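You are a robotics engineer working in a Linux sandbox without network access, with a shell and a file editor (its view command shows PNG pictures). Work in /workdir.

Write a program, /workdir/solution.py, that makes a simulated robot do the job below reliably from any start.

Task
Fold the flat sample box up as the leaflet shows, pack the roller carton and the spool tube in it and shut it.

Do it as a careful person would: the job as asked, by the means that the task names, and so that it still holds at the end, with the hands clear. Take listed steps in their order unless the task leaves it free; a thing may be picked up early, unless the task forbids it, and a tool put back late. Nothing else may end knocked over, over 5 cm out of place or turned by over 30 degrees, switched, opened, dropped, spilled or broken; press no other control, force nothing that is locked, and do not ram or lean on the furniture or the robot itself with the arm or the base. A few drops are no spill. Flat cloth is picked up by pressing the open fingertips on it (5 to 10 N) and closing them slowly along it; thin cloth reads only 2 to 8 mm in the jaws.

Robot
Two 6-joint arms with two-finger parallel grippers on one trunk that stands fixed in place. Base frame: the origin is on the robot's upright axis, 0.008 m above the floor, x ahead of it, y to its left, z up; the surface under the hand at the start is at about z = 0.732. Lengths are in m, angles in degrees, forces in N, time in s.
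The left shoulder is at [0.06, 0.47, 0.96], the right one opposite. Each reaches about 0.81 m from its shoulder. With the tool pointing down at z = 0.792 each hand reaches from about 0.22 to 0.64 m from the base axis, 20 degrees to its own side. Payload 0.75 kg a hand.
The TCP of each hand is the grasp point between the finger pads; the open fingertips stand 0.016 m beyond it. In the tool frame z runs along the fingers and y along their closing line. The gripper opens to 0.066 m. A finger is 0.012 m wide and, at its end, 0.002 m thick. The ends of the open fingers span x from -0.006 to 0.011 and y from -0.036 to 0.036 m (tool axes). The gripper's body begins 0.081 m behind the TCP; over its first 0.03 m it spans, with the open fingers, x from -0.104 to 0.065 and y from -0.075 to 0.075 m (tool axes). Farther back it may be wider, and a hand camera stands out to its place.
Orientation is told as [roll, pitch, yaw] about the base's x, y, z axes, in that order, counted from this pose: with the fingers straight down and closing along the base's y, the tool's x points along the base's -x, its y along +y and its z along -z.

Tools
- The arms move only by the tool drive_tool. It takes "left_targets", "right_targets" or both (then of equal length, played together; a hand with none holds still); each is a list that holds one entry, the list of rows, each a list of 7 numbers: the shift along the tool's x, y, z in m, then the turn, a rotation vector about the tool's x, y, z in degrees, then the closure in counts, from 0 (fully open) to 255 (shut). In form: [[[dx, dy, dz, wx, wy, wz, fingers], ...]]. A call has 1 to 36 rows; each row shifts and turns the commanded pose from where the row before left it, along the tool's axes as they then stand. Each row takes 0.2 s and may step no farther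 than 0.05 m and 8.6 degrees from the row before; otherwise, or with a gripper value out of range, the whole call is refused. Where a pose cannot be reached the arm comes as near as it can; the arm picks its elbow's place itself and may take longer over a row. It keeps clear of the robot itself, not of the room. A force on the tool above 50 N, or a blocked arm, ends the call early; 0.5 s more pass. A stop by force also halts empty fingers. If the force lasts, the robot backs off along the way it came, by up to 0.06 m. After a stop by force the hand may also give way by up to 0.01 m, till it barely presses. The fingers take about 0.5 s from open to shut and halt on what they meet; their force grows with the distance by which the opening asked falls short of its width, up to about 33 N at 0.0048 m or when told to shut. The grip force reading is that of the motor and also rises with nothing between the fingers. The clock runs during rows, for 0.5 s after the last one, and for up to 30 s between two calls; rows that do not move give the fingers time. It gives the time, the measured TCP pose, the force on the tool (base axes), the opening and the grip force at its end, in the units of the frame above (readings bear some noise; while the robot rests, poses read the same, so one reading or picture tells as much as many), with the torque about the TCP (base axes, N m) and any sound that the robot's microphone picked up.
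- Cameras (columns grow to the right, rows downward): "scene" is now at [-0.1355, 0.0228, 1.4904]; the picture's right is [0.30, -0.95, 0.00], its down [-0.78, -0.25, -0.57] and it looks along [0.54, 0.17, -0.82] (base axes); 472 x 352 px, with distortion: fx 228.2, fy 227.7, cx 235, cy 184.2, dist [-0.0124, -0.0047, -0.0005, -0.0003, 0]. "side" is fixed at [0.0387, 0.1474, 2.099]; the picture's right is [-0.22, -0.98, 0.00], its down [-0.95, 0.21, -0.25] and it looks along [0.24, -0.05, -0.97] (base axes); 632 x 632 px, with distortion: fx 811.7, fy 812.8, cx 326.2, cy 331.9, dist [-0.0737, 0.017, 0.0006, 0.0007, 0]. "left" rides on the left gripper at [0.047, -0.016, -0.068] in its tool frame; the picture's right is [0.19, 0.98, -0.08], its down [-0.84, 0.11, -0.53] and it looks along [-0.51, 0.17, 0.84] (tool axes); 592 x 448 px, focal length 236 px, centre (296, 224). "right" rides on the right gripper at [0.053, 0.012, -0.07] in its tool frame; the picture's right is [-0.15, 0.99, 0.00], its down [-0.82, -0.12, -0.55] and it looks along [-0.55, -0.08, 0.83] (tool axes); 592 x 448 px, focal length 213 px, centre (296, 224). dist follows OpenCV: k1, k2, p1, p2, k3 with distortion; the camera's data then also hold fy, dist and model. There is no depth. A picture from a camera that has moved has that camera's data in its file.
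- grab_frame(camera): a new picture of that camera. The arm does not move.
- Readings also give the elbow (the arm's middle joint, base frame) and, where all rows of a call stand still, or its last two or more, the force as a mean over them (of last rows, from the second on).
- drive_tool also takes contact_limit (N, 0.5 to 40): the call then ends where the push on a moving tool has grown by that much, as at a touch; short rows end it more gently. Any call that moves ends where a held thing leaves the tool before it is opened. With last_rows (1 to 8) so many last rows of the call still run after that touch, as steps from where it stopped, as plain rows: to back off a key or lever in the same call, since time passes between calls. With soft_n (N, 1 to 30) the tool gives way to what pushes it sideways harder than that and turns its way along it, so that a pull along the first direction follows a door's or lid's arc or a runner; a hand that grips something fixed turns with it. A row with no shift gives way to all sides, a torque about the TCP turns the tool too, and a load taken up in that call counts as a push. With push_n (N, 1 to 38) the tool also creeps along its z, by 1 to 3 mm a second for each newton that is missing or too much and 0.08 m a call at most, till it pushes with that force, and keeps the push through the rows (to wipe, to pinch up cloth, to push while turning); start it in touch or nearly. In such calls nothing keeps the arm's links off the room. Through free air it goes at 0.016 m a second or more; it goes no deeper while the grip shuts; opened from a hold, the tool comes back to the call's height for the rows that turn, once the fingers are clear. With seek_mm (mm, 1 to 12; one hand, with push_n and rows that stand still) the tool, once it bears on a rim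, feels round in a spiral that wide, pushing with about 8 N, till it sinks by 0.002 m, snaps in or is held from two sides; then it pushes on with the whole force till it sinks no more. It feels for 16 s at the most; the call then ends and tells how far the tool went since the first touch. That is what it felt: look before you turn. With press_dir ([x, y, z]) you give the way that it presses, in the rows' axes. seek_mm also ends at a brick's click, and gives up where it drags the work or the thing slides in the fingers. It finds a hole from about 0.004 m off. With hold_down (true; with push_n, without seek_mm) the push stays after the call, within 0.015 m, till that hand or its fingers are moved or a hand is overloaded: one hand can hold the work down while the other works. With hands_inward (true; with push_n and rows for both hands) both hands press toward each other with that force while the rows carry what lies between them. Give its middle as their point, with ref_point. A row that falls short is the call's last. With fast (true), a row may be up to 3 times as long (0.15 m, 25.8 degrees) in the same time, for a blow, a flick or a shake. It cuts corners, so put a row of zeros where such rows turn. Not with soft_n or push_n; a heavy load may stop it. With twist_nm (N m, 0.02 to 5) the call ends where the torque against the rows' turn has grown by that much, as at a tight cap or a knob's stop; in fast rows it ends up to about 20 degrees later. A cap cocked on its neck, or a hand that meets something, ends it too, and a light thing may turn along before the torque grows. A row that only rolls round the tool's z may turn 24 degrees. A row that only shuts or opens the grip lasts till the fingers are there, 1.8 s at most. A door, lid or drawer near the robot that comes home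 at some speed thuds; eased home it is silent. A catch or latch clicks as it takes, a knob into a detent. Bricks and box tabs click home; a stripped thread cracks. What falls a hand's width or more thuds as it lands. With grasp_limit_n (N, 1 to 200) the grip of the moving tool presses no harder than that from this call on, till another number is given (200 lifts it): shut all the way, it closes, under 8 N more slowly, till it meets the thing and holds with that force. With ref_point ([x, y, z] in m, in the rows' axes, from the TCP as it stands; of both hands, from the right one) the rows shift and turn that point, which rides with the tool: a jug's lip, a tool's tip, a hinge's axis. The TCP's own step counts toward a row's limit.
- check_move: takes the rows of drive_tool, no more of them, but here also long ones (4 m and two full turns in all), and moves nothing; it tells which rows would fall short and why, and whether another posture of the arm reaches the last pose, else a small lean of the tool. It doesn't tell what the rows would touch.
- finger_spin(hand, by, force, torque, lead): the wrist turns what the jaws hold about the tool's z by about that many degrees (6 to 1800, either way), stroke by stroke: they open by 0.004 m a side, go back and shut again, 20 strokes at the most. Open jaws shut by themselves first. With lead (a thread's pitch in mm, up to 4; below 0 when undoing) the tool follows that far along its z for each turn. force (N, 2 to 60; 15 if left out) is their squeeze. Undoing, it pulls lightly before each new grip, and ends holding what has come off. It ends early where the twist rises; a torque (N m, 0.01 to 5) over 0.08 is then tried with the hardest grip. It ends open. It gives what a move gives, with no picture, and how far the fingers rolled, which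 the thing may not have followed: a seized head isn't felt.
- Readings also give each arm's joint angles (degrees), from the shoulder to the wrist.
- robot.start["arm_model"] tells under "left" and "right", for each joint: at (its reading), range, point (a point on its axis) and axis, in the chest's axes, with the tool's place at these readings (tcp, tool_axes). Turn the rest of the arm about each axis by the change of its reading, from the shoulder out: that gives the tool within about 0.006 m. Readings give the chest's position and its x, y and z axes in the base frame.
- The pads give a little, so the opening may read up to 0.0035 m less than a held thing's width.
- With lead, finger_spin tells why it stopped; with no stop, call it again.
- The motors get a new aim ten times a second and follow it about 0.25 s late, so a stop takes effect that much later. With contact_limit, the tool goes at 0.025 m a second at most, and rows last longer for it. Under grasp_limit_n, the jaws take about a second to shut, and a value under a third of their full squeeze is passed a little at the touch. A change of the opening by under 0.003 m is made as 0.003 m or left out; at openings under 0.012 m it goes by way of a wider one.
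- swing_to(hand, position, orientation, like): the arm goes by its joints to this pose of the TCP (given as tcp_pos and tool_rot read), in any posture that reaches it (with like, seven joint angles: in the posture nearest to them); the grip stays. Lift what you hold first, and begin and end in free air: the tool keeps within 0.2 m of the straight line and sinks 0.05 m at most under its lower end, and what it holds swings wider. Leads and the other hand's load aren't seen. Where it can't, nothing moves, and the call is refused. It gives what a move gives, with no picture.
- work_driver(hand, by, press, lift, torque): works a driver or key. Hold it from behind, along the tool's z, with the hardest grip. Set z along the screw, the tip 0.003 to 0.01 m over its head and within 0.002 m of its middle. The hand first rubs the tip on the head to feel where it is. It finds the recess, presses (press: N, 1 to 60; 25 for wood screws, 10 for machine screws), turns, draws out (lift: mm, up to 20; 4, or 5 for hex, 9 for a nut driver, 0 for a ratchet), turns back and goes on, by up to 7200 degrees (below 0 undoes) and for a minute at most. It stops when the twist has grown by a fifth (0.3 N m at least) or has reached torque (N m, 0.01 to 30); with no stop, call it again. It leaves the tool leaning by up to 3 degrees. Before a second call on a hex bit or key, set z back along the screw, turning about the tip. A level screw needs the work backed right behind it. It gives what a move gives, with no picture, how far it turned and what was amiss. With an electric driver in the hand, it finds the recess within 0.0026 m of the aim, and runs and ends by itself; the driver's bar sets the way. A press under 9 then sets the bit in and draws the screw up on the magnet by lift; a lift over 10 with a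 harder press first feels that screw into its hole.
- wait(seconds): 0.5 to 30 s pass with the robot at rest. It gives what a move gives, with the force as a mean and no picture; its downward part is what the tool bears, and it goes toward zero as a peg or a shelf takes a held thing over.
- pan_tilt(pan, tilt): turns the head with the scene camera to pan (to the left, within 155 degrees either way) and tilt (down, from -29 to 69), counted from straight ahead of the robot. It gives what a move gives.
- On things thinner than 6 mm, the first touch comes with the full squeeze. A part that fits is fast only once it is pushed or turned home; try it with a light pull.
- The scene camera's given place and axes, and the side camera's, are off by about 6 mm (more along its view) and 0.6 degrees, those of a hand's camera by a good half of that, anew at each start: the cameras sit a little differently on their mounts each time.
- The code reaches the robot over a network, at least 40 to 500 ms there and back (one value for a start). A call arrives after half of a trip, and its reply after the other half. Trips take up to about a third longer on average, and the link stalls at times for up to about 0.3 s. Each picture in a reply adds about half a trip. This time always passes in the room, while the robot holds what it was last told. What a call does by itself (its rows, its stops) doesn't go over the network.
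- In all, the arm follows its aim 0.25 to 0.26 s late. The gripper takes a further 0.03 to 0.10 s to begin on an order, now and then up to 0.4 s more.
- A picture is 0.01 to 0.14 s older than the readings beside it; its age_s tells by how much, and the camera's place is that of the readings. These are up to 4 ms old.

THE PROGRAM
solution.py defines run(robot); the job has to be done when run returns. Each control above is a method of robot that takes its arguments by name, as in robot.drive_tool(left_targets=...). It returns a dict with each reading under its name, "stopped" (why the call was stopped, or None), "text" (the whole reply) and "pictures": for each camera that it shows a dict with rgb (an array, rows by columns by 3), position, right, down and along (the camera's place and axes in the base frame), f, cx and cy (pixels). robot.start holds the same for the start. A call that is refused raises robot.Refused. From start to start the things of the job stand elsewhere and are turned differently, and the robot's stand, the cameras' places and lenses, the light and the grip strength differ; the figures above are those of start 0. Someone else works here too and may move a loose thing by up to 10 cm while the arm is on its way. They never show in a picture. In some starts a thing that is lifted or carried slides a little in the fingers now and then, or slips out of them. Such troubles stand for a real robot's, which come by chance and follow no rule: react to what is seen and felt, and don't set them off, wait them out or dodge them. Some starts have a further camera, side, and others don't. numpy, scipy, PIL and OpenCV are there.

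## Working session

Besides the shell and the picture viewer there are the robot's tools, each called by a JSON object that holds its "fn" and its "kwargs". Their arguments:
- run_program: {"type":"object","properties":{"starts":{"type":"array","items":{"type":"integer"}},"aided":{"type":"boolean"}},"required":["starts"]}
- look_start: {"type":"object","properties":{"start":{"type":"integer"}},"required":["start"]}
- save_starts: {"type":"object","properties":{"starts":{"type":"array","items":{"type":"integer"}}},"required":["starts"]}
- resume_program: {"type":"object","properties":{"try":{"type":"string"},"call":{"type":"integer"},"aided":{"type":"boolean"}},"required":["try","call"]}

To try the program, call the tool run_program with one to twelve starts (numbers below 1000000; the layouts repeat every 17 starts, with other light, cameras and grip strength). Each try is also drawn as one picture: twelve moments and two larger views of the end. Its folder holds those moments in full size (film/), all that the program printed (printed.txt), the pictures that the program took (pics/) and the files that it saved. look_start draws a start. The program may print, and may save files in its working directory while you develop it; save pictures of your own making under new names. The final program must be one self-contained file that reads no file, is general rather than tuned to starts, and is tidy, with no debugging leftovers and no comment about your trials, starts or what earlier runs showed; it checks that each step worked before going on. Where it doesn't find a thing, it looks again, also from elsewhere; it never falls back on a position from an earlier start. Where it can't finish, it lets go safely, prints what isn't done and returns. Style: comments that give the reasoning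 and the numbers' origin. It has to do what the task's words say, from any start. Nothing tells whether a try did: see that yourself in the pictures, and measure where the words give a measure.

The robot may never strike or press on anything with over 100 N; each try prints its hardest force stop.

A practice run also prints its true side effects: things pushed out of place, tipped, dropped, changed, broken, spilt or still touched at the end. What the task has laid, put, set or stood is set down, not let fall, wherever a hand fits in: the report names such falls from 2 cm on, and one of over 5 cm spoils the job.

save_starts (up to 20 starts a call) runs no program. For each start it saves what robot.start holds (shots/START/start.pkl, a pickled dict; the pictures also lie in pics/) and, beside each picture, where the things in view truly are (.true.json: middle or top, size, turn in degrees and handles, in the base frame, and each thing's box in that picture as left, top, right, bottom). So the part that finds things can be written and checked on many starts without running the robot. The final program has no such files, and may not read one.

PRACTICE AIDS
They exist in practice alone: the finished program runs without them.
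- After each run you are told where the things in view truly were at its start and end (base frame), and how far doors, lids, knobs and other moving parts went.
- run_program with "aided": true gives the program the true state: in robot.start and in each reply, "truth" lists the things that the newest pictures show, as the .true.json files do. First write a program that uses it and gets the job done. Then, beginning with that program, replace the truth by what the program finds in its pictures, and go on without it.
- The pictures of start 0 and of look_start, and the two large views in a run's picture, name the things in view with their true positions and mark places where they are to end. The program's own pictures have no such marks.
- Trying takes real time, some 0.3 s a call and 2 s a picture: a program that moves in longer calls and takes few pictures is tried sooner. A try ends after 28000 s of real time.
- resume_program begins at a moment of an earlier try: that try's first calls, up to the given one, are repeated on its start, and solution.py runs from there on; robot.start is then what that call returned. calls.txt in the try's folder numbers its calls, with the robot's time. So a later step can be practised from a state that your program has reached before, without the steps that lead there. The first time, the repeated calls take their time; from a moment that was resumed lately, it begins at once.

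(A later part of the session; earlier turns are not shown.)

```bash
cd /workdir && sed -n 255,325p src/f_fold.py
```

```text
        flat = [n for n in NAMES if all(frames[n][0][2, 2] > 0.98 for _, frames in work)]
        work = [work[0], work[len(work) // 2], work[-1]]
        _, *hold = self.choose(
            "hold the box down", itertools.product([hand], places, range(0, 360, 15), (0, -15, 15, -25, 25, -35, 35)),
            lambda _, *hold: [(pose(*hold), frames) for _, frames in work], flat, [p for p, _ in work],
            lambda _, y, yaw, lean: abs(lean) / 300 + places.index(y) / 10)
        return functools.partial(pose, *hold)

    def bend(self, hand, panel, grips, degrees, stands, x, places, newtons):
        """Pinches a free panel by its faces and turns it about its crease. Each grip is a point
        of the flat blank (mm) and the heading in which the fingers come to it. To gain room,
        the hand may also move a crease below: a stand gives its first and last angle."""
        def shape(stand, share):
            spans = {**stand, panel: (None, degrees)}
            return self.shape(**{c: b + (1 - share) * ((a or self.est.angle(c)) - b) for c, (a, b) in spans.items()})

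        def pose(flip, grip, frames, opening=SHUT):
            """A light pull along the lid keeps that straight."""
            return on_panel(frames[panel], (*grip[:2], 0), aimed(rz(grip[2] * DEG) @ EX, flip * EZ),
                            opening).but(push=-4 * hangs_on(panel, "lid") * frames["lid"][0][:, 1])

        def astride(flip, grip, stand, back):
            axes = pose(flip, grip, shape(stand, 0)).axes
            return Pose(pose(flip, grip, self.shape()).tip - back * axes[:, 2], axes, 0.03)

        def path(_, flip, grip, stand):
            shapes = [shape(stand, share) for share in np.linspace(0, 1, 6)]
            return [(astride(flip, grip, stand, 0.04), self.shape())] + [(pose(flip, grip, s, CARD), s) for s in shapes]

        def dislike(_, flip, grip, stand):
            return 0.18 * stands.index(stand)
        options, holder = list(itertools.product([hand], FLIPS, grips, stands)), other(hand)
        way = self.arrange("bend the " + panel, x, options, path, (panel,), dislike)
        if self.aim(holder).push.any():
            bearable = self.risk(hand, path(*way), (panel,)) + dislike(*way) + 0.35
            if self.safest(options, path, (panel,), [self.aim(holder)], dislike, bearable)[0] is None:
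                self.withdraw(holder, 0.07)
        if not self.aim(holder).push.any():
            down = self.holding_down(holder, places, path(*way))
            self.take_turn(holder)
            self.travel(holder, down().back(0.06))
            self.look(holder)
            self.bear_down(holder, down(), newtons)
        _, *hold, stand = self.choose("bend the " + panel, options, path, (panel,), [self.aim(holder)], dislike)
        self.travel(hand, astride(*hold, stand, 0.04))
        self.look(hand)
        self.move(0.05, **{hand: astride(*hold, stand, 0)})
        self.pinch(hand, pose(*hold, shape(stand, 0)).but())
        self.move(0.06, **{hand: [pose(*hold, shape(stand, share)) for share in np.linspace(0, 1, 13)[1:]]})
        # A crease that is bent back comes forward again by 12 degrees at most.
        eased = {c: (b, a or np.clip(self.est.angle(c), KEEPS * b, b + 12)) for c, (a, b) in stand.items()}
        eased[panel] = (degrees, max(KEEPS * degrees + 3, self.est.angle(panel)))
        for crease, (_, rest) in eased.items():
            if "side" not in crease:
                self.est.expect(crease, rest - 2, 8 if crease == panel else 5)
        self.call("wait", seconds=6)
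        self.move(0.06, **{hand: [pose(*hold, self.shape(**{c: a + k * (b - a) for c, (a, b) in eased.items()}))
                                  for k in np.linspace(0.2, 1, 5)]})
        self.withdraw(hand, opening=0.024)
        self.inspect(hand, 0.6 * PANELS[panel][1][1] / MM)
        self.require(**{panel: KEEPS * degrees - 18})

    def fold_ears(self, end):
        hand, way, places = ("left", 1, (-190, -220)) if end == "front" else ("right", -1, (150, 140))
        self.bring(self.station(MIDWAY), 3)
        for s, tag in SIDES:
            grips = [(s * 116, way * 105, (s > 0) * 180 + s * way * slant) for slant in (-10, 0, 15, 30)]
            stands = [{}, {"side" + tag: (85, 85)}, {"side" + tag: (95, 88)}]
            if self.est.angle(end + " ear" + tag) < KEEPS * OVERBEND - 18:
                self.bend(hand, end + " ear" + tag, grips, OVERBEND, stands, MIDWAY, places, 12)
        self.withdraw(other(hand))
```

```bash
cd /workdir && cat src/g_pack.py
```

```text
# ---------------------------------------------------------------- packing and shutting

def outside(frames, panel, x, y):
    """A point (mm, as on the flat blank) of a panel's outer face, and the way out from it."""
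    R, t = frames[panel]
    return t + R @ [x * MM, y * MM, -CARD / 2], -R[:, 2]


def spanning(first, second, flip, roll):
    """The pose with one fingertip on each of two faces. The fingers point as far down as they
    can, and are then rolled about the line between their tips."""
    closing = unit(second[0] - first[0])
    along = rot(roll * DEG * closing) @ unit(closing * closing[2] - EZ)
    # A finger's end is 10 mm wide, so one corner touches before its middle does.
    a, b = (p + n * 5 * MM * abs(n @ np.cross(closing, along)) for p, n in (first, second))
    closing = unit(b - a)
    axes = aimed(along - closing * (along @ closing), flip * closing)
    return Pose((a + b) / 2 - 3.4 * MM * axes[:, 0], axes, np.linalg.norm(b - a))


class Job(Folder):

    def carry(self, name, goals, costs, height, lift):
        """Takes an item across its width and sets it down at the best of these places."""
        width = ITEMS[name][1]

        def pose(flip, lean, tilt, along, place, level, opening=min(width + 0.024, OPEN)):
            above = 6 + 5 * abs(math.sin(lean * DEG)) + opening / MM / 3 * abs(math.sin(tilt * DEG))
            return on_panel((rz(place[2]), np.array([*place[:2], level])), (along, 0, above),
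                            rx(tilt * DEG) @ ry(lean * DEG) @ aimed(-EZ, flip * EY), opening)

        def path(grip, goal):
            place, level = self.items[name]
            way = np.linspace(place, planned + wrap(goal - planned), 5)
            return [pose(*grip, place, level), *(pose(*grip, at, self.bench() + lift) for at in way),
                    pose(*grip, goal, height, width + 0.01)]

        def awkward(flip, lean, tilt, along):
            return abs(lean) / 200 + abs(tilt) / 12 + abs(along) / 100
        for _ in range(4):
            frames, planned = self.est.frames(), self.items[name][0]
            grips = {h: sorted((self.risk(h, [(pose(*g, *self.items[name]), frames)], (name, "bottom"), (), 2.5) + awkward(*g), g)
                               for g in itertools.product(FLIPS, (0, -15, 15, -30, 30, -37, 37, -45, 45), (0, -10, 10), (0, -22, 22)))
                     for h in HANDS}
            ways = [(h, g, k, turn) for h in HANDS for cost, g in grips[h][:20] if cost < 2.5
                    for k in range(len(goals)) for turn in (0, math.pi)]
            hand, grip, k, turn = self.choose(
                "carry the " + name, ways, lambda _, g, k, turn: [(p, frames) for p in path(g, goals[k] + [0, 0, turn])],
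                (name, "bottom"), dislike=lambda _, g, k, turn: awkward(*g) + costs[k], limit=3.5)
            self.take_turn(hand)
            self.travel(hand, pose(*grip, *self.items[name]).back(0.09))
            if self.still_there(name, hand, planned):
                self.move(0.06, rest=2, **{hand: pose(*grip, *self.items[name]).but(0.028 * EZ)})
                if self.still_there(name, hand, planned):
                    break
        else:
            raise Stuck("the " + name + " is not where it was")
        first, *rest = path(grip, goals[k] + [0, 0, turn])
        self.move(0.04, rest=1, **{hand: [first.but(0.024 * EZ), first]})
        # Light card, so a light grip: 8 N carries it with a wide margin.
        self.move(0.05, rest=8, grasp_limit_n=8, **{hand: first.but(opening=SHUT)})
        try:
            for leg, speed in ((rest[:1], 0.05), (rest[1:-1], 0.1), (rest[-1:], 0.05)):
                if abs(self.est.opening[hand] - width) > 0.007:
                    raise Stuck("the " + name + " is not in the fingers")
                self.move(speed, rest=1, go_on=0, **{hand: [p.but(opening=SHUT) for p in leg]})
        finally:
            self.put_item(name, np.array([*self.tip(hand)[:2], goals[k][2]]))
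        self.withdraw(hand, lift + 0.01, width + 0.01)

    def still_there(self, name, hand, planned):
        """Looks at an item from above; if it has gone, seeks it. Where one of its ends is out
        of view, its place along itself stays as it was."""
        before = self.items[name][0]
        shown = self.find_item(name, self.view(hand))
        if not shown:
            self.park(hand)
            self.locate(name)
            return False
        place = self.items[name][0]
        place[2] = planned[2] + wrap(2 * (place[2] - planned[2])) / 2
        along = rz(place[2])[:, 0]
        if shown < 0.8 and abs((place - before) @ along) < 0.025:
            place -= (place - before) @ along * along
        self.put_item(name, place)
        return (abs(place - planned) < [0.02, 0.02, 15 * DEG]).all()

    def set_aside(self, name, zone):
        """Puts an item on a free spot of the bench, outside this outline and in easy reach."""
        edge, place = rim(item_corners(name)[[0, 2, 6, 4]], 6, 0)[0], self.items[name][0]
        spots = np.mgrid[0.26:0.7:0.02, -0.1:0.6:0.02, 0:math.pi:30 * DEG].reshape(3, -1).T
        points = np.array([placed(edge, spot, self.bench()) for spot in spots])
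        second, = set(ITEMS) - {name}
        reach = np.linalg.norm(spots[:, :2] - SHOULDER["left"][:2], axis=1)
        room = np.min([clearance(zone, points), clearance(placed(item_corners(second), *self.items[second]), points),
                       -self.off_bench(points).max(1), points[..., 0].min(1) - 0.2, reach - 0.2,
                       [from_solid(self.obstacles["leaflet"], p).min() - 0.04 for p in points]], 0)
        cost = 10 * np.maximum(0.05 - room, 0) + np.linalg.norm(spots[:, :2] - place[:2], axis=1) + 3 * np.maximum(reach - 0.54, 0)
        some = np.argsort(cost)[np.r_[:16, 16:256:8]]
        self.carry(name, spots[some], 5 * (cost[some] - cost.min()), self.bench(), 0.032)
        self.locate(name)

    def fetch(self, name):
        """An item that is only just in reach cannot be taken far; it is first brought nearer."""
        self.set_aside(name, card_points(self.est.frames()))

    def make_room(self):
        """Moves the items out of the way that the blank will take."""
        self.choose_station()
        # The hand that raises the front needs 60 mm of clear bench before the inner wall's edge.
        needed = np.r_[EDGE_POINT, brick((20, 90), (235,), (0,))]
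        zone = np.vstack([placed(EDGE_POINT, self.place(), 0)] + [placed(needed, self.station(x), 0) for x in (NEAR, FAR)])
        for name in [*ITEMS] * 2:
            if clearance(zone, placed(rim(item_corners(name)[[0, 2, 6, 4]], 6, 0)[0], *self.items[name])) < 0.015:
                try:
                    self.set_aside(name, zone)
                except Cramped:
                    self.fetch(name)

    def first_side(self):
        self.calibrate("right", [(0.32, 15, 0), (0.24, 30, 60)])
        for hand, s in (("right", 1), ("left", -1)):
            self.calibrate(hand, [(0.2, 30, 90 * s), (0.21, 45, -30 * s), (0.21, 15, 150 * s)])
        self.raise_side(2)

    def second_side(self):
        """The blank now lies where the rest is done, so the arms' errors are taken there too."""
        for hand in (self.busy, other(self.busy)):
            s = 1 if hand == "right" else -1
            self.calibrate(hand, [(0.2, 0, -30 * s), (0.2, 15, 90 * s)])
        self.raise_side(1)

    def pack(self, name, y):
        """Lays an item across the box, clear of where the wings and the flap will come down."""
        def packed():
            middle, axes = self.est.box_pose()
            corners = (placed(item_corners(name), *self.items[name]) - middle) @ axes
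            return (abs(corners[:, :2] - [0, -2 * MM]) < [0.077, 0.059]).all() and abs(corners[:, 1].mean() - y * MM) < 0.014
        for _ in range(3):
            middle, axes = self.est.box_pose()
            if not packed():
                try:
                    self.carry(name, [np.array([*(middle + y * MM * axes[:, 1])[:2], self.place()[2]])], [0], self.bench() + CARD, 0.062)
                except Cramped:
                    self.fetch(name)
            self.inspect(self.busy, 0)
            if not self.find_item(name, self.view(self.busy)):
                self.locate(name)
            if packed():
                return
        raise Stuck("the " + name + " does not lie flat in the box")

    def on_wing(self, s, flip, roll, back, lid, wing, squeeze=0):
        """One fingertip on the lid and the other on a wing, near its free edge."""
        frames = self.shape(back=back, lid=lid, **{"wing+": wing, "wing-": wing})
        pose = spanning(outside(frames, "lid", s * (56 - wing / 4), -222),
                        outside(frames, "wing+" if s > 0 else "wing-", s * 111, -222), flip, s * roll)
        return pose.but(push=frames["bottom"][0] @ [-s * squeeze, 0, 0] + 2.5 * frames["lid"][0][:, 2]), frames

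    def tuck_wings(self):
        """The wings pass inside the sides only while both are pushed past square, and that has
        to be done while the lid is still steep. The hands' pushes cancel, so the box stays put."""
        goal = np.array([MIDWAY, 0, -18 * DEG])
        self.bring(goal, 6)
        _, hold, goal = self.take_side(["side-"], ["left"], goal, places=(20,), back=86, lid=36)
        self.slide("left", goal)
        self.move(0.05, left=hold(90).but(push=press(15)))

        def rise(flip, last_roll):
            back, lid = self.est.angle("back"), self.est.angle("lid")
            stages = np.linspace((back, lid), (78, 30), 5)
            return [self.on_wing(1, flip, np.interp(b + l, (45, 85, 108), (72, 58, last_roll)), b, l, 45) for b, l in stages]
        # Back wall, lid, wings, and the push on the wings. The back wall lags if the lid's crease is soft.
        squeeze = [(78, 30, 45), (77, 28, 65, 1), (76, 26, 85, 4), (76, 26, 103, 6), (84, 38, 103, 6), (88, 50, 103, 6), (89, 58, 103, 6)]
        touched = ("lid", "wing+", "wing-")
        _, *far = self.choose("raise the lid", itertools.product(["right"], FLIPS, (45, 55, 35)),
                              lambda _, *way: rise(*way) + [self.on_wing(1, *way, 90, 62, 100)], touched,
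                              dislike=lambda _, flip, roll: abs(roll - 50) / 100)
        path = [pose for pose, _ in rise(*far)]
        self.travel("right", path[0].back(0.025), touched)
        self.look(*HANDS)
        path = [pose for pose, _ in rise(*far)]
        soft = self.est.angle("lid") - 12
        for crease, angle in (("back", 78 - 0.7 * soft), ("lid", 30 + soft), ("back ear+", 85), ("back ear-", 85)):
            self.est.expect(crease, angle, 6)
        self.move(0.05, right=path)
        self.withdraw("left", 0.07, 0.024)
        _, *near = self.choose("reach the near wing", itertools.product(["left"], FLIPS, (5, -5, 15)),
                               lambda _, *way: [self.on_wing(-1, *way, *s) for s in squeeze[::3]],
                               touched, self.on_wing(1, *far, *squeeze[3])[:1])
        self.travel("left", self.on_wing(-1, *near, 76, 26, 45)[0].back(0.04), touched)
        self.look(*HANDS)

        def together(*stages):
            self.move(0.03, rest=1, right=[self.on_wing(1, *far, *s)[0] for s in stages],
                      left=[self.on_wing(-1, *near, *s)[0] for s in stages])
        together(*squeeze)
        # Wings that sit on the sides hold the hands up, or else spread and slip out from under them.
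        left, right = (self.lag(hand) @ self.est.box_pose()[1] for hand in HANDS)
        if min(left[2], right[2]) > 0.007 or left[0] - right[0] > 0.016:
            for crease, angle in (("back", 48), ("lid", 30), ("wing+", 40), ("wing-", 40)):
                self.est.expect(crease, angle, 10)
            raise Stuck("a wing sits on a side")
        together((90, 62, 98, 5), (90, 62, 70))
        for crease, angle in (("back", 88), ("lid", 64), ("wing+", 87), ("wing-", 87), ("back ear+", 90), ("back ear-", 90)):
            self.est.expect(crease, angle, 3)
        self.withdraw("left")

    def on_lid(self, flip, roll, lid, newtons):
        """The second finger comes down on the front wall, so the lid ends flush with that."""
        frames = self.shape(back=90, lid=lid)
        return spanning(outside(frames, "lid", 0, -235), outside(frames, "lid", 0, -268), flip, roll).but(push=press(newtons))

    def tuck_flap(self):
        """One finger lowers the lid while the other holds the flap past square. The right hand
        takes that push from behind the back wall."""
        def shape(lid, flap):
            return self.shape(back=90, lid=lid, flap=flap)

        def on_flap(flip, roll, lid, flap, squeeze=0, depth=26):
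            frames = shape(lid, flap)
            pose = spanning(outside(frames, "lid", 0, -215), outside(frames, "flap", 0, -260.3 - depth), flip, roll)
            return pose.but(push=frames["bottom"][0] @ [0, -squeeze, -3 - 3 * (lid > 70)])

        def behind(flip, roll, newtons=0):
            frames = self.shape(back=90)
            return spanning(outside(frames, "back", -28, -108), outside(frames, "back", 28, -108),
                            flip, roll).but(push=newtons * frames["bottom"][0][:, 1])
        lid = self.est.angle("lid")
        _, *way = self.choose("tuck the flap in", itertools.product(["left"], FLIPS, (0, -15, 15, -30, 30)),
                              lambda _, *way: [(on_flap(*way, *s), shape(*s)) for s in ((lid, 50), (77, 103))], NAMES,
                              [self.aim("right")], lambda _, flip, roll: abs(roll) / 200)
        self.travel("left", on_flap(*way, lid, 50).but(0.03 * EZ))
        self.look("left")
        self.require(back=72, lid=54)
        lid = max(self.est.angle("lid") + self.est.angle("back") - 90, 62)
        self.move(0.04, left=on_flap(*way, lid, 50))
        self.withdraw("right")
        _, *prop = self.choose("back the box", itertools.product(["right"], FLIPS, (50, 40, 60)),
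                               lambda _, *prop: [(behind(*prop), self.shape(back=90))], NAMES, [self.aim("left")])
        self.travel("right", behind(*prop).back(0.03))
        self.look(*HANDS)
        self.move(0.04, right=behind(*prop))
        stages = [(lid, 80, 4), (lid + 1, 103, 7), (70, 103, 7), (77, 101, 7)]
        self.move(0.03, left=[on_flap(*way, *s) for s in stages], right=[behind(*prop, s[2] + 3) for s in stages])
        self.move(0.03, left=[on_flap(*way, 79, 70, 0, 12), on_flap(*way, 80, 0, 0, 12)], right=behind(*prop, 2))
        self.move(0.03, rest=25, left=[self.on_lid(*way, *s) for s in ((82, 4), (86, 6), (90, 8), (90, 16))],
                  right=[behind(*prop, newtons) for newtons in (2, 3, 5, 10)])
        self.withdraw("right")

    def press_lid(self):
        lid = min(self.est.angle("lid"), 84)
        _, *way = self.choose("press the lid", itertools.product(["left"], FLIPS, (0, -15, 15)),
                              lambda _, *way: [(self.on_lid(*way, lid, 0), self.shape())], NAMES)
        self.travel("left", self.on_lid(*way, lid, 0).but(0.03 * EZ))
        self.look("left")
        self.move(0.03, rest=25, left=[self.on_lid(*way, *s) for s in ((lid, 4), (90, 8), (90, 20))])

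    def shut(self):
        angle = self.est.angle
        for name in ITEMS:
            self.obstacles.pop(name, None)       # they lie below the rim, and go where the box goes
        if angle("back") + angle("lid") < 138:
            # Lying low, the back wall catches under its ears. Nor does a push on a limp lid raise it.
            if angle("back") < 26 or angle("lid") > 30:
                self.bend_wing(1, 65, [{"back": (None, a), "lid": (None, 0)} for a in (88, 75, 65)])
                self.withdraw("left", 0.08)
            if min(angle("wing+"), angle("wing-")) < 40:
                self.fold_wings()
            self.tuck_wings()
        for _ in range(2):
            if angle("lid") < 76 or angle("flap") < 70:
                self.tuck_flap()
            else:
                self.press_lid()
            flush = self.lag("left")[2] < 0.004
            self.withdraw("left")
            for crease in CREASES:
                self.est.expect(crease, 89, 6 if hangs_on(crease, "lid") else 1.5)
            self.take_turn("left")
            self.inspect("left", 20, (50, 35, 15))
            if flush and angle("lid") > 86:
                break
        self.require(back=82, lid=80 if flush else 86, flap=55, **{"wing+": 55, "wing-": 55})

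    def let_go(self):
        """Sets down an item that is in the fingers, frees both hands and draws them back."""
        for hand in HANDS:
            pose = Pose(*self.est.hand_pose(hand), self.aim(hand).opening)
            if np.linalg.norm(pose.tip - PARKED[hand].tip) < 0.03:
                continue
            if pose.opening == SHUT and self.est.opening[hand] > 0.016 and any(
                    np.linalg.norm(pose.tip[:2] - place[:2]) < 0.02 for place, _ in self.items.values()):
                with contextlib.suppress(Stuck):
                    self.move(0.03, contact_limit=8, **{hand: pose.but((self.bench() + 0.009 - pose.tip[2]) * EZ)})
            with contextlib.suppress(Stuck):
                self.withdraw(hand, 0.07, min(self.est.opening[hand] + 0.024, OPEN))
            self.swing(hand, self.aim(hand).but(max(self.bench() + 0.16 - self.aim(hand).tip[2], 0.02) * EZ))
            self.swing(hand, PARKED[hand])
        for crease in CREASES:
            if self.est.angle(crease) > 5:
                self.est.expect(crease, self.est.angle(crease), 8)

    def steps(self):
        return [("find the things on the bench", self.survey),
                ("clear the room that the blank needs", self.make_room),
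                ("fold up the first side", self.first_side),
                ("fold up the second side", self.second_side),
                ("fold in the back ears", lambda: self.fold_ears("back")),
                ("fold in the front ears", lambda: self.fold_ears("front")),
                ("fold up the front wall", self.raise_front),
                ("roll the front wall over into its slots", self.lock_front),
                ("fold up the back wall", self.raise_back),
                ("fold in the wings and the flap", self.fold_wings),
                ("pack the roller carton", lambda: self.pack("roller carton", 14)),
                ("pack the spool tube", lambda: self.pack("spool tube", -39)),
                ("shut the lid", self.shut)]

    def attempt(self, step, tries=6):
        """Does a step. After a mishap it lets go, looks at how things stand and tries again.
        Gives the last mishap if the step is still not done."""
        mishap = None
        for _ in range(tries):
            try:
                if mishap and self.bench_edges is not None:
                    self.inspect(self.busy)
                return step()
            except (Stuck, self.robot.Refused) as why:
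                mishap = str(why)
                with contextlib.suppress(self.robot.Refused):
                    self.let_go()
        return mishap


def run(robot):
    job = Job(robot)
    steps = job.steps()
    for number, (_, step) in enumerate(steps):
        if mishap := job.attempt(step):
            print(f"Stopped: {mishap}. Not done: {'; '.join(name for name, _ in steps[number:])}.")
            return
    job.let_go()
    print("The box is folded, packed and shut.")
```

```bash
cd /workdir && cat dev/full.py ed.py mk.sh m.sh dryall.sh; cat sum.py
```

```text
Dev.allowed = 2
def sub(f,a,b):
    f='/workdir/'+{'a':'src/a_geom.py','b':'src/b_vision.py','c':'src/c_motion.py','d':'src/d_plan.py','e':'src/e_look.py','f':'src/f_fold.py','g':'src/g_pack.py'}.get(f,f)
    s=open(f).read(); assert s.count(a)==1,(f,s.count(a),a); open(f,'w').write(s.replace(a,b))
def between(f,a,b,new):
    p='/workdir/'+{'d':'src/d_plan.py','e':'src/e_look.py','f':'src/f_fold.py','g':'src/g_pack.py','c':'src/c_motion.py','b':'src/b_vision.py'}[f]; s=open(p).read(); assert s.count(a)==1,a; i=s.index(a); j=s.index(b,i); open(p,'w').write(s[:i]+new+s[j:])
#!/bin/bash
cd /workdir; cat src/*.py dev/dbg.py dev/$1.py > solution.py; python3 -m py_compile solution.py
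n() { /workdir/l.sh "$@" | grep -v "^   fit" | cut -c1-230; }; n "$@"
#!/bin/bash
cd /workdir; (timeout 570 python3 dry.py 0 1 2 3 4 5 6 7 > v/d1.txt 2>&1 & timeout 570 python3 dry.py 8 9 10 11 12 13 14 15 16 > v/d2.txt 2>&1; wait); cat v/d1.txt v/d2.txt | cut -c1-130 | awk '/START/{s=$2; next} /calls/{next} {print s ":" $0}'
import sys,glob,re,os
ds=sorted(glob.glob('/workdir/runs/*')); n=int(sys.argv[1]) if len(sys.argv)>1 else 1
for d in ds[-n:]:
    if not os.path.exists(d+'/out.txt'): print(d,'no log'); continue
    o='== '+d.split('/')[-1]; c=0
    for l in open(d+'/out.txt'):
        l=l.rstrip(); m=re.match(r'(\d+) (dr|sw|wa) t\d+',l)
        if m:
            c=int(m[1])
            if '{' in l: o+=' <%d %s>'%(c,l[l.index('{')+1:][:70].replace("'",''))
        elif l.startswith('CHECKPOINT'): o+=' %s:%s'%(l.split()[1],l.split()[3])
        elif l.startswith('  plan'):
            if re.search(r'=-([3-9]|\d\d)',l.split('|')[-1]): o+='\n  %d %s'%(c,l.strip())
        elif l.startswith('  item'):
            if 'False' in l: o+=' ['+' '.join(l.split()[1:7])+']'
        elif l.startswith(('STEP','   fit','SystemError','EXC ^','      ')): pass
        elif l.strip(): o+='\n  '+l[:200]
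    print(o if len(o)<1200 else o[:900]+' ... '+o[-300:])
```

```bash
cd /workdir && cat src/c_motion.py src/d_plan.py
```

```text
# ---------------------------------------------------------------- moving

OPEN, SHUT = 0.066, 0.0
HARD = 200               # the grip limit that lifts the limit


class Stuck(Exception):
    """A step that cannot be done, or that has failed."""


class Cramped(Stuck):
    """A move for which there is no room."""


class Pose:
    """Where a hand's fingertips are to be, their opening (None: as before), and the force in N
    with which they are to bear on what they touch."""

    def __init__(self, tip, axes, opening=None, push=(0, 0, 0)):
        self.tip, self.axes = np.array(tip, float), axes
        self.opening, self.push = opening, np.array(push, float)

    def but(self, shift=(0, 0, 0), opening=None, push=(0, 0, 0)):
        return Pose(self.tip + shift, self.axes, self.opening if opening is None else opening, push)

    def back(self, distance):
        return self.but(-distance * self.axes[:, 2])

    def toward(self, other, share):
        return Pose(self.tip + share * (other.tip - self.tip),
                    self.axes @ rot(share * rotvec(self.axes.T @ other.axes)),
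                    self.opening + share * (other.opening - self.opening),
                    self.push + share * (other.push - self.push))


def on_panel(frame, point, axes, opening, finger=0):
    """The pose that puts the middle of one finger's end (+1 or -1; 0: midway between the two)
    at a point of a panel. Point (mm) and tool axes are given as on the flat blank."""
    R, t = frame
    middle = np.array([3.4 * MM, finger * opening / 2, 0])
    return Pose(t + R @ (np.array(point) * MM - axes @ middle), R @ axes, opening)


class Arm:
    """Turns wanted joint angles into commands. A joint with friction stays behind its command
    by a fixed angle, on the side that it came from, so the command is given that much lead."""

    # From readings against commands: the droop and the friction both grow with a joint's load.
    DROOP = np.array([0, 0.87, 0.35, 0.3, 0.3, 0]) * DEG
    LAG = np.array([0.06, 0, 0, 0.1, 0.22, 0.12]) * DEG
    LAG_BY_LOAD = np.array([0, 0.55, 0.35, 0, 0, 0]) * DEG
    STIFFNESS = np.array([130, 450, 400, 40, 100, 20.0])          # N m a radian, from pressing

    def __init__(self, hand, q, pose):
        self.hand, self.aim = hand, pose
        self.restart(q)

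    def restart(self, q):
        """A stop makes the measured pose the command, from which the arm then sinks a little."""
        self.wanted, self.lost = q, True
        self.way = np.clip(3 * weight_torques(self.hand, q), -1, 1) * (self.DROOP > 0)
        self.command = q + self.lead(q)

    def lead(self, q):
        load = weight_torques(self.hand, q)
        return (self.LAG + self.LAG_BY_LOAD * abs(load)) * self.way - self.DROOP * load

    def row(self, q, pose):
        """The drive row that leads to these joint readings."""
        self.way = np.clip(self.way + wrap(q - self.wanted) / (0.1 * DEG), -1, 1)
        p0, R0 = forward(self.hand, self.command)[:2]
        self.aim, self.wanted = pose, q
        self.command = q + self.lead(q) + jacobian(self.hand, q)[:3].T @ pose.push / self.STIFFNESS
        self.command[4] = min(self.command[4], 124.5 * DEG)       # the wrist's end would stop both arms
        p1, R1 = forward(self.hand, self.command)[:2]
        shift, turn = (p1 - TIP * R1[:, 2]) - (p0 - TIP * R0[:, 2]), rotvec(R0.T @ R1)
        # What a row cannot hold is left to the next one.
        excess = max(np.linalg.norm(shift) / 0.049, np.linalg.norm(turn) / (8.5 * DEG))
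        if excess > 1:
            shift, turn = shift / excess, turn / excess
            self.command = inverse(self.hand, p0 + shift + TIP * R0 @ (rot(turn)[:, 2] - EZ), R0 @ rot(turn))
        counts = round(255 * (1 - min(max(pose.opening / OPEN, 0), 1)))
        return [*map(float, shift @ R0), *map(float, turn / DEG), counts]


class Rig:
    """The robot together with the estimate: moves in true coordinates and takes pictures."""

    def __init__(self, robot):
        self.robot, self.sounds, self.force = robot, [], {}
        self.est = Estimate(robot.start)
        self.arms = {h: Arm(h, self.est.joints[h], Pose(*self.est.hand_pose(h), OPEN)) for h in HANDS}

    def call(self, tool, **arguments):
        reply = getattr(self.robot, tool)(**arguments)
        if "left_tcp_pos" in reply:
            self.sounds.append(reply.get("heard") or "")
            self.force = {hand: np.array(reply.get(hand + "_mean force", reply[hand + "_force"])) for hand in HANDS}
            self.est.take_readings(reply)
        return reply

    def aim(self, hand):
        return self.arms[hand].aim

    def tip(self, hand):
        return self.est.hand_pose(hand)[0]

    def lag(self, hand):
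        """How far the fingertips are from where they are to be."""
        return self.tip(hand) - self.aim(hand).tip

    def swing(self, hand, pose):
        """Goes by the joints, which also makes the commanded pose known exactly."""
        arm = self.arms[hand]
        q = self.est.joints_for(hand, pose.tip, pose.axes)
        tip, R = forward(hand, q)[:2]
        s = 1 if hand == "right" else -1
        like = np.array([s * q[0], q[1], 0, q[2], s * q[3], q[4], s * q[5]]) / DEG + [0, -11.3, 0, 11.3, 0, 0, 0]
        self.call("swing_to", hand=hand, position=(tip - TIP * R[:, 2]).tolist(), like=like.tolist(),
                  orientation=Rotation.from_matrix(R @ DOWN).as_euler("xyz", degrees=True).tolist())
        arm.way = np.sign(wrap(q - arm.wanted))
        arm.aim, arm.wanted, arm.command = pose.but(opening=arm.aim.opening), q, q
        arm.lost = False

    def move(self, speed=0.1, rest=0, **paths):
        """Leads each named hand through its poses (one, or a list), the hands in step, at this
        speed in m/s; then rests for so many rows."""
        options = {k: paths.pop(k) for k in list(paths) if k not in HANDS}
        paths = {h: p if isinstance(p, list) else [p] for h, p in paths.items()}
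        steps = {h: [] for h in paths}
        now = {h: self.aim(h) for h in paths}
        for k in range(max(map(len, paths.values()))):
            goal = {h: p[min(k, len(p) - 1)] for h, p in paths.items()}
            goal = {h: Pose(g.tip, g.axes, now[h].opening if g.opening is None else g.opening, g.push)
                    for h, g in goal.items()}
            count = math.ceil(max(max(np.linalg.norm(goal[h].tip - now[h].tip) / (0.2 * speed),
                                      np.linalg.norm(rotvec(now[h].axes.T @ goal[h].axes))
                                      / min(5.5 * DEG, speed * 2), 0.5) for h in paths))
            for h in paths:
                if now[h].opening == SHUT < goal[h].opening:
                    now[h] = now[h].but(opening=self.est.opening[h], push=now[h].push)
                steps[h] += [now[h].toward(goal[h], (i + 1) / count) for i in range(count)]
            now = goal
        self.drive({h: s + s[-1:] * rest for h, s in steps.items()}, **options)

    def drive(self, steps, go_on=6, **options):
        """Plays the steps. The robot also stops when card that both fingers touched gives way,
        or when a load keeps the hand 3 degrees off its row; that is gone on from so many times."""
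        while any(steps.values()):
            rows = {h + "_targets": [[self.arms[h].row(self.est.joints_for(h, p.tip, p.axes), p) for p in s[:36]]]
                    for h, s in steps.items()}
            reply, done = self.call("drive_tool", **rows, **options), 36
            stopped = reply["stopped"] or next((text for key, text in reply.items() if "out of reach" in key), None)
            if stopped:
                for hand in HANDS:
                    self.arms[hand].restart(self.est.joints[hand])
                row, go_on = re.search(r"row (\d+).*(held thing|short by 0.0 m)", stopped), go_on - 1
                if not row or go_on < 0:
                    for hand in steps:
                        self.arms[hand].aim = Pose(*self.est.hand_pose(hand), self.aim(hand).opening)
                    raise Stuck(stopped)
                count, done = max(map(len, steps.values())), max(int(row[1]) - 2, 0)
                steps = {h: steps.get(h, [self.aim(h)] * count) for h in HANDS}
            steps = {h: s[done:] for h, s in steps.items()}

    def picture(self, camera):
        pic = Picture(camera, self.call("grab_frame", camera=camera)["pictures"][camera])
        self.est.attach(pic)
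        return pic


# ---------------------------------------------------------------- keeping clear

def other(hand):
    return HANDS[hand == "left"]


def wires(corners, step=0.02):
    """Points along all edges of a convex body and across its faces."""
    pairs = {tuple(sorted(p)) for s in ConvexHull(corners).simplices for p in itertools.combinations(s, 2)}
    lines = [np.linspace(corners[a], corners[b], 2 + int(np.linalg.norm(corners[a] - corners[b]) / step))
             for a, b in pairs]
    return np.unique(np.vstack(lines).round(5), axis=0)


@functools.lru_cache(None)
def hand_shape(opening_mm):
    """The parts' planes, where each part's planes begin, and points on the hand above its tips."""
    parts = hand_parts(opening_mm * MM)
    planes = [solid(p) for p in parts]
    points = np.vstack([wires(p, 0.03) for p in parts])
    return np.vstack(planes), np.cumsum([0] + [len(p) for p in planes[:-1]]), points[points[:, 2] < -0.01]


def hand_points(pose):
    return pose.tip + hand_shape(4 * round(pose.opening / (4 * MM)))[2] @ pose.axes.T


def from_hand(pose, points):
    """How far these points are from each part of the hand; the first four are the fingers."""
    planes, firsts, _ = hand_shape(4 * round(pose.opening / (4 * MM)))
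    return np.maximum.reduceat(planes[:, :3] @ ((points - pose.tip) @ pose.axes).T + planes[:, 3:], firsts)


def from_solid(planes, points):
    return (points @ planes[:, :3].T + planes[:, 3]).max(1)


def card_samples():
    x, y = np.mgrid[-130:131:13, -295:176:13].reshape(2, -1) * MM
    panel = np.r_[panel_at(x, y), EDGE_PANEL[::3]]
    points = np.r_[np.c_[x, y, 0 * x], EDGE_POINT[::3]]
    return {name: points[panel == i] for i, name in enumerate(NAMES)}


CARD_POINTS = card_samples()
CARD_PANEL = np.repeat(range(len(NAMES)), [len(CARD_POINTS[name]) for name in NAMES])


def card_points(frames):
    return np.vstack([CARD_POINTS[name] @ frames[name][0].T + frames[name][1] for name in NAMES])


# Out of the other hand's way and of the head camera's view of the bench.
PARKED = {"left": Pose([0.28, 0.46, 0.98], DOWN, OPEN), "right": Pose([0.2, -0.3, 0.98], rz(30 * DEG) @ DOWN, OPEN)}


class Planner(Rig):
    """Chooses among ways of doing a step the one with the most room all round."""

    def __init__(self, robot):
        super().__init__(robot)
        self.obstacles, self.busy = {}, "left"

    def place(self):
        """The box's x, y and yaw."""
        return self.est.x[self.est.at["place"]]

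    def bench(self):
        return self.est.box_pose()[0][2] - CARD / 2

    def margins(self, hand, pose, frames, touched, partners):
        """The room left at a pose, in mm or degrees, the cheap checks first."""
        q = self.est.joints_for(hand, pose.tip, pose.axes, 1)
        wrist = pose.tip - (WRIST_TO_TCP + TIP) * pose.axes[:, 2]
        beyond = np.linalg.norm(wrist - SHOULDER[hand]) - UPPER_ARM - FOREARM
        yield "reach", 2 * (81 - q[1] / DEG) if beyond < 0 else -beyond / MM - 10
        # A nearly straight wrist would need fast rolls of the forearm.
        yield "wrist", min(172 - abs(q[3]) / DEG, 172 - abs(q[5]) / DEG, q[4] / DEG - 10, 124 - q[4] / DEG)
        points = hand_points(pose)
        forearm = np.linspace(wrist, forward(hand, q)[3][2], 7)
        yield "bench", 2 * (points[:, 2].min() - self.bench()) / MM
        # The robot halts of itself 20 mm short of its own body.
        yield "deck", 2 * (min(from_solid(DECK, points).min(), from_solid(DECK, forearm).min() - 0.04) / MM - 20)
        for name, planes in self.obstacles.items():
            if name not in touched:
                yield name, min(from_solid(planes, points).min(), from_solid(planes, forearm).min() - 0.045) / MM
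        for partner in partners:
            its_forearm = np.linspace(*forward(other(hand), inverse(other(hand), partner.tip, partner.axes))[3][2:4], 7)
            yield "other hand", min(from_hand(partner, points).min(), from_hand(pose, hand_points(partner)).min(),
                                    from_hand(partner, forearm).min() - 0.04,
                                    from_hand(pose, its_forearm).min() - 0.04) / MM - 15
        gaps = from_hand(pose, card_points(frames))
        gaps[:4, np.isin(CARD_PANEL, [i for i, name in enumerate(NAMES) if name in touched])] = np.inf
        yield "card", 2 * (gaps.min() - CARD / 2) / MM

    def risk(self, hand, path, touched=(), partners=(), limit=np.inf):
        """Of a path of (pose, frames): 1 where a margin is used up, 0.1 where 18 are left."""
        joints = np.array([inverse(hand, pose.tip, pose.axes) for pose, _ in path])
        if len(path) > 1 and abs(np.diff(joints, axis=0)).max() > 100 * DEG:
            return np.inf
        worst = {}
        for pose, frames in path[-1:] + path[:-1]:
            for name, margin in self.margins(hand, pose, frames, touched, partners):
                worst[name] = max(worst.get(name, 0), math.exp(min(-margin / 8, 20)))
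                if sum(worst.values()) > limit:
                    return np.inf
        return sum(worst.values())

    def safest(self, options, path_of, touched, partners, dislike, limit):
        """The option, a tuple that begins with the hand, whose path runs the least risk; and that risk."""
        best = None
        dislike = dislike or (lambda *option: 0)
        for option in sorted(options, key=lambda o: dislike(*o)):
            extra = dislike(*option)
            if extra >= limit:
                break
            cost = extra + self.risk(option[0], path_of(*option), touched, partners, limit - extra)
            if cost < limit:
                best, limit = option, cost
        return best, limit

    def choose(self, what, options, path_of, touched=(), partners=(), dislike=None, limit=2.5):
        best, _ = self.safest(options, path_of, touched, partners, dislike, limit)
        if best is None:
            raise Cramped("there is no room to " + what)
        return best

    def travel(self, hand, goal, touched=()):
        """Through free air by the joints, over what is in the way or round it."""
        if np.linalg.norm(self.lag(hand)) > 0.015:
            self.arms[hand].aim, self.arms[hand].lost = Pose(*self.est.hand_pose(hand), self.aim(hand).opening), True
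        if self.arms[hand].lost:
            self.swing(hand, self.aim(hand).but(0.02 * EZ))
        start, frames = self.aim(hand).but(), self.est.frames()
        goal = goal.but(opening=start.opening if goal.opening is None else goal.opening)

        def way(up, back, fineness):
            stops = [start] + [p.but(up * EZ + back * unit((SHOULDER[hand] - p.tip) * [0.3, 1, 0]))
                               for p in (start, goal) if up or back] + [goal]
            joints = [self.est.joints_for(hand, p.tip, p.axes) for p in stops]
            poses = []
            for a, b, qa, qb in zip(stops, stops[1:], joints, joints[1:]):
                speeds = np.array([jacobian(hand, q) @ (qb - qa) for q in np.linspace(qa, qb, 4)])
                count = 1 + int(fineness * max(np.linalg.norm(speeds[:, :3], axis=1).max() / 0.035,
                                               np.linalg.norm(speeds[:, 3:], axis=1).max() / (6.5 * DEG),
                                               abs(qb - qa).max() / (12 * DEG)))
                poses += [Pose(*self.est.hand_pose(hand, qa + k * (qb - qa)), a.toward(b, k).opening)
                          for k in np.arange(1, count + 1) / count]
            return poses
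        _, up, back = self.choose(
            "move the " + hand + " hand", itertools.product([hand], (0, 0.04, 0.09, 0.15), (0, 0.08, 0.16)),
            lambda _, up, back: [(p, frames) for p in way(up, back, 0.7)], touched, [self.aim(other(hand))],
            lambda _, up, back: 0.5 * (up + back), 6)
        self.drive({hand: way(up, back, 1) + [goal] * 2})

    def park(self, hand):
        if self.aim(hand).push.any():
            self.withdraw(hand, 0.07)
        if np.linalg.norm(self.aim(hand).tip - PARKED[hand].tip) > 0.01:
            self.travel(hand, PARKED[hand])

    def take_turn(self, hand):
        self.park(other(hand))
        self.busy = hand

    def withdraw(self, hand, distance=0.05, opening=None):
        """Opens the fingers, if an opening is given, and draws them back along themselves."""
        eased = [self.aim(hand).but()] * 3 * bool(self.aim(hand).push.any())
        pose = self.aim(hand).but(opening=opening)
        self.move(0.06, grasp_limit_n=HARD, **{hand: eased + [pose] * 3 + [pose.back(distance)]})
```

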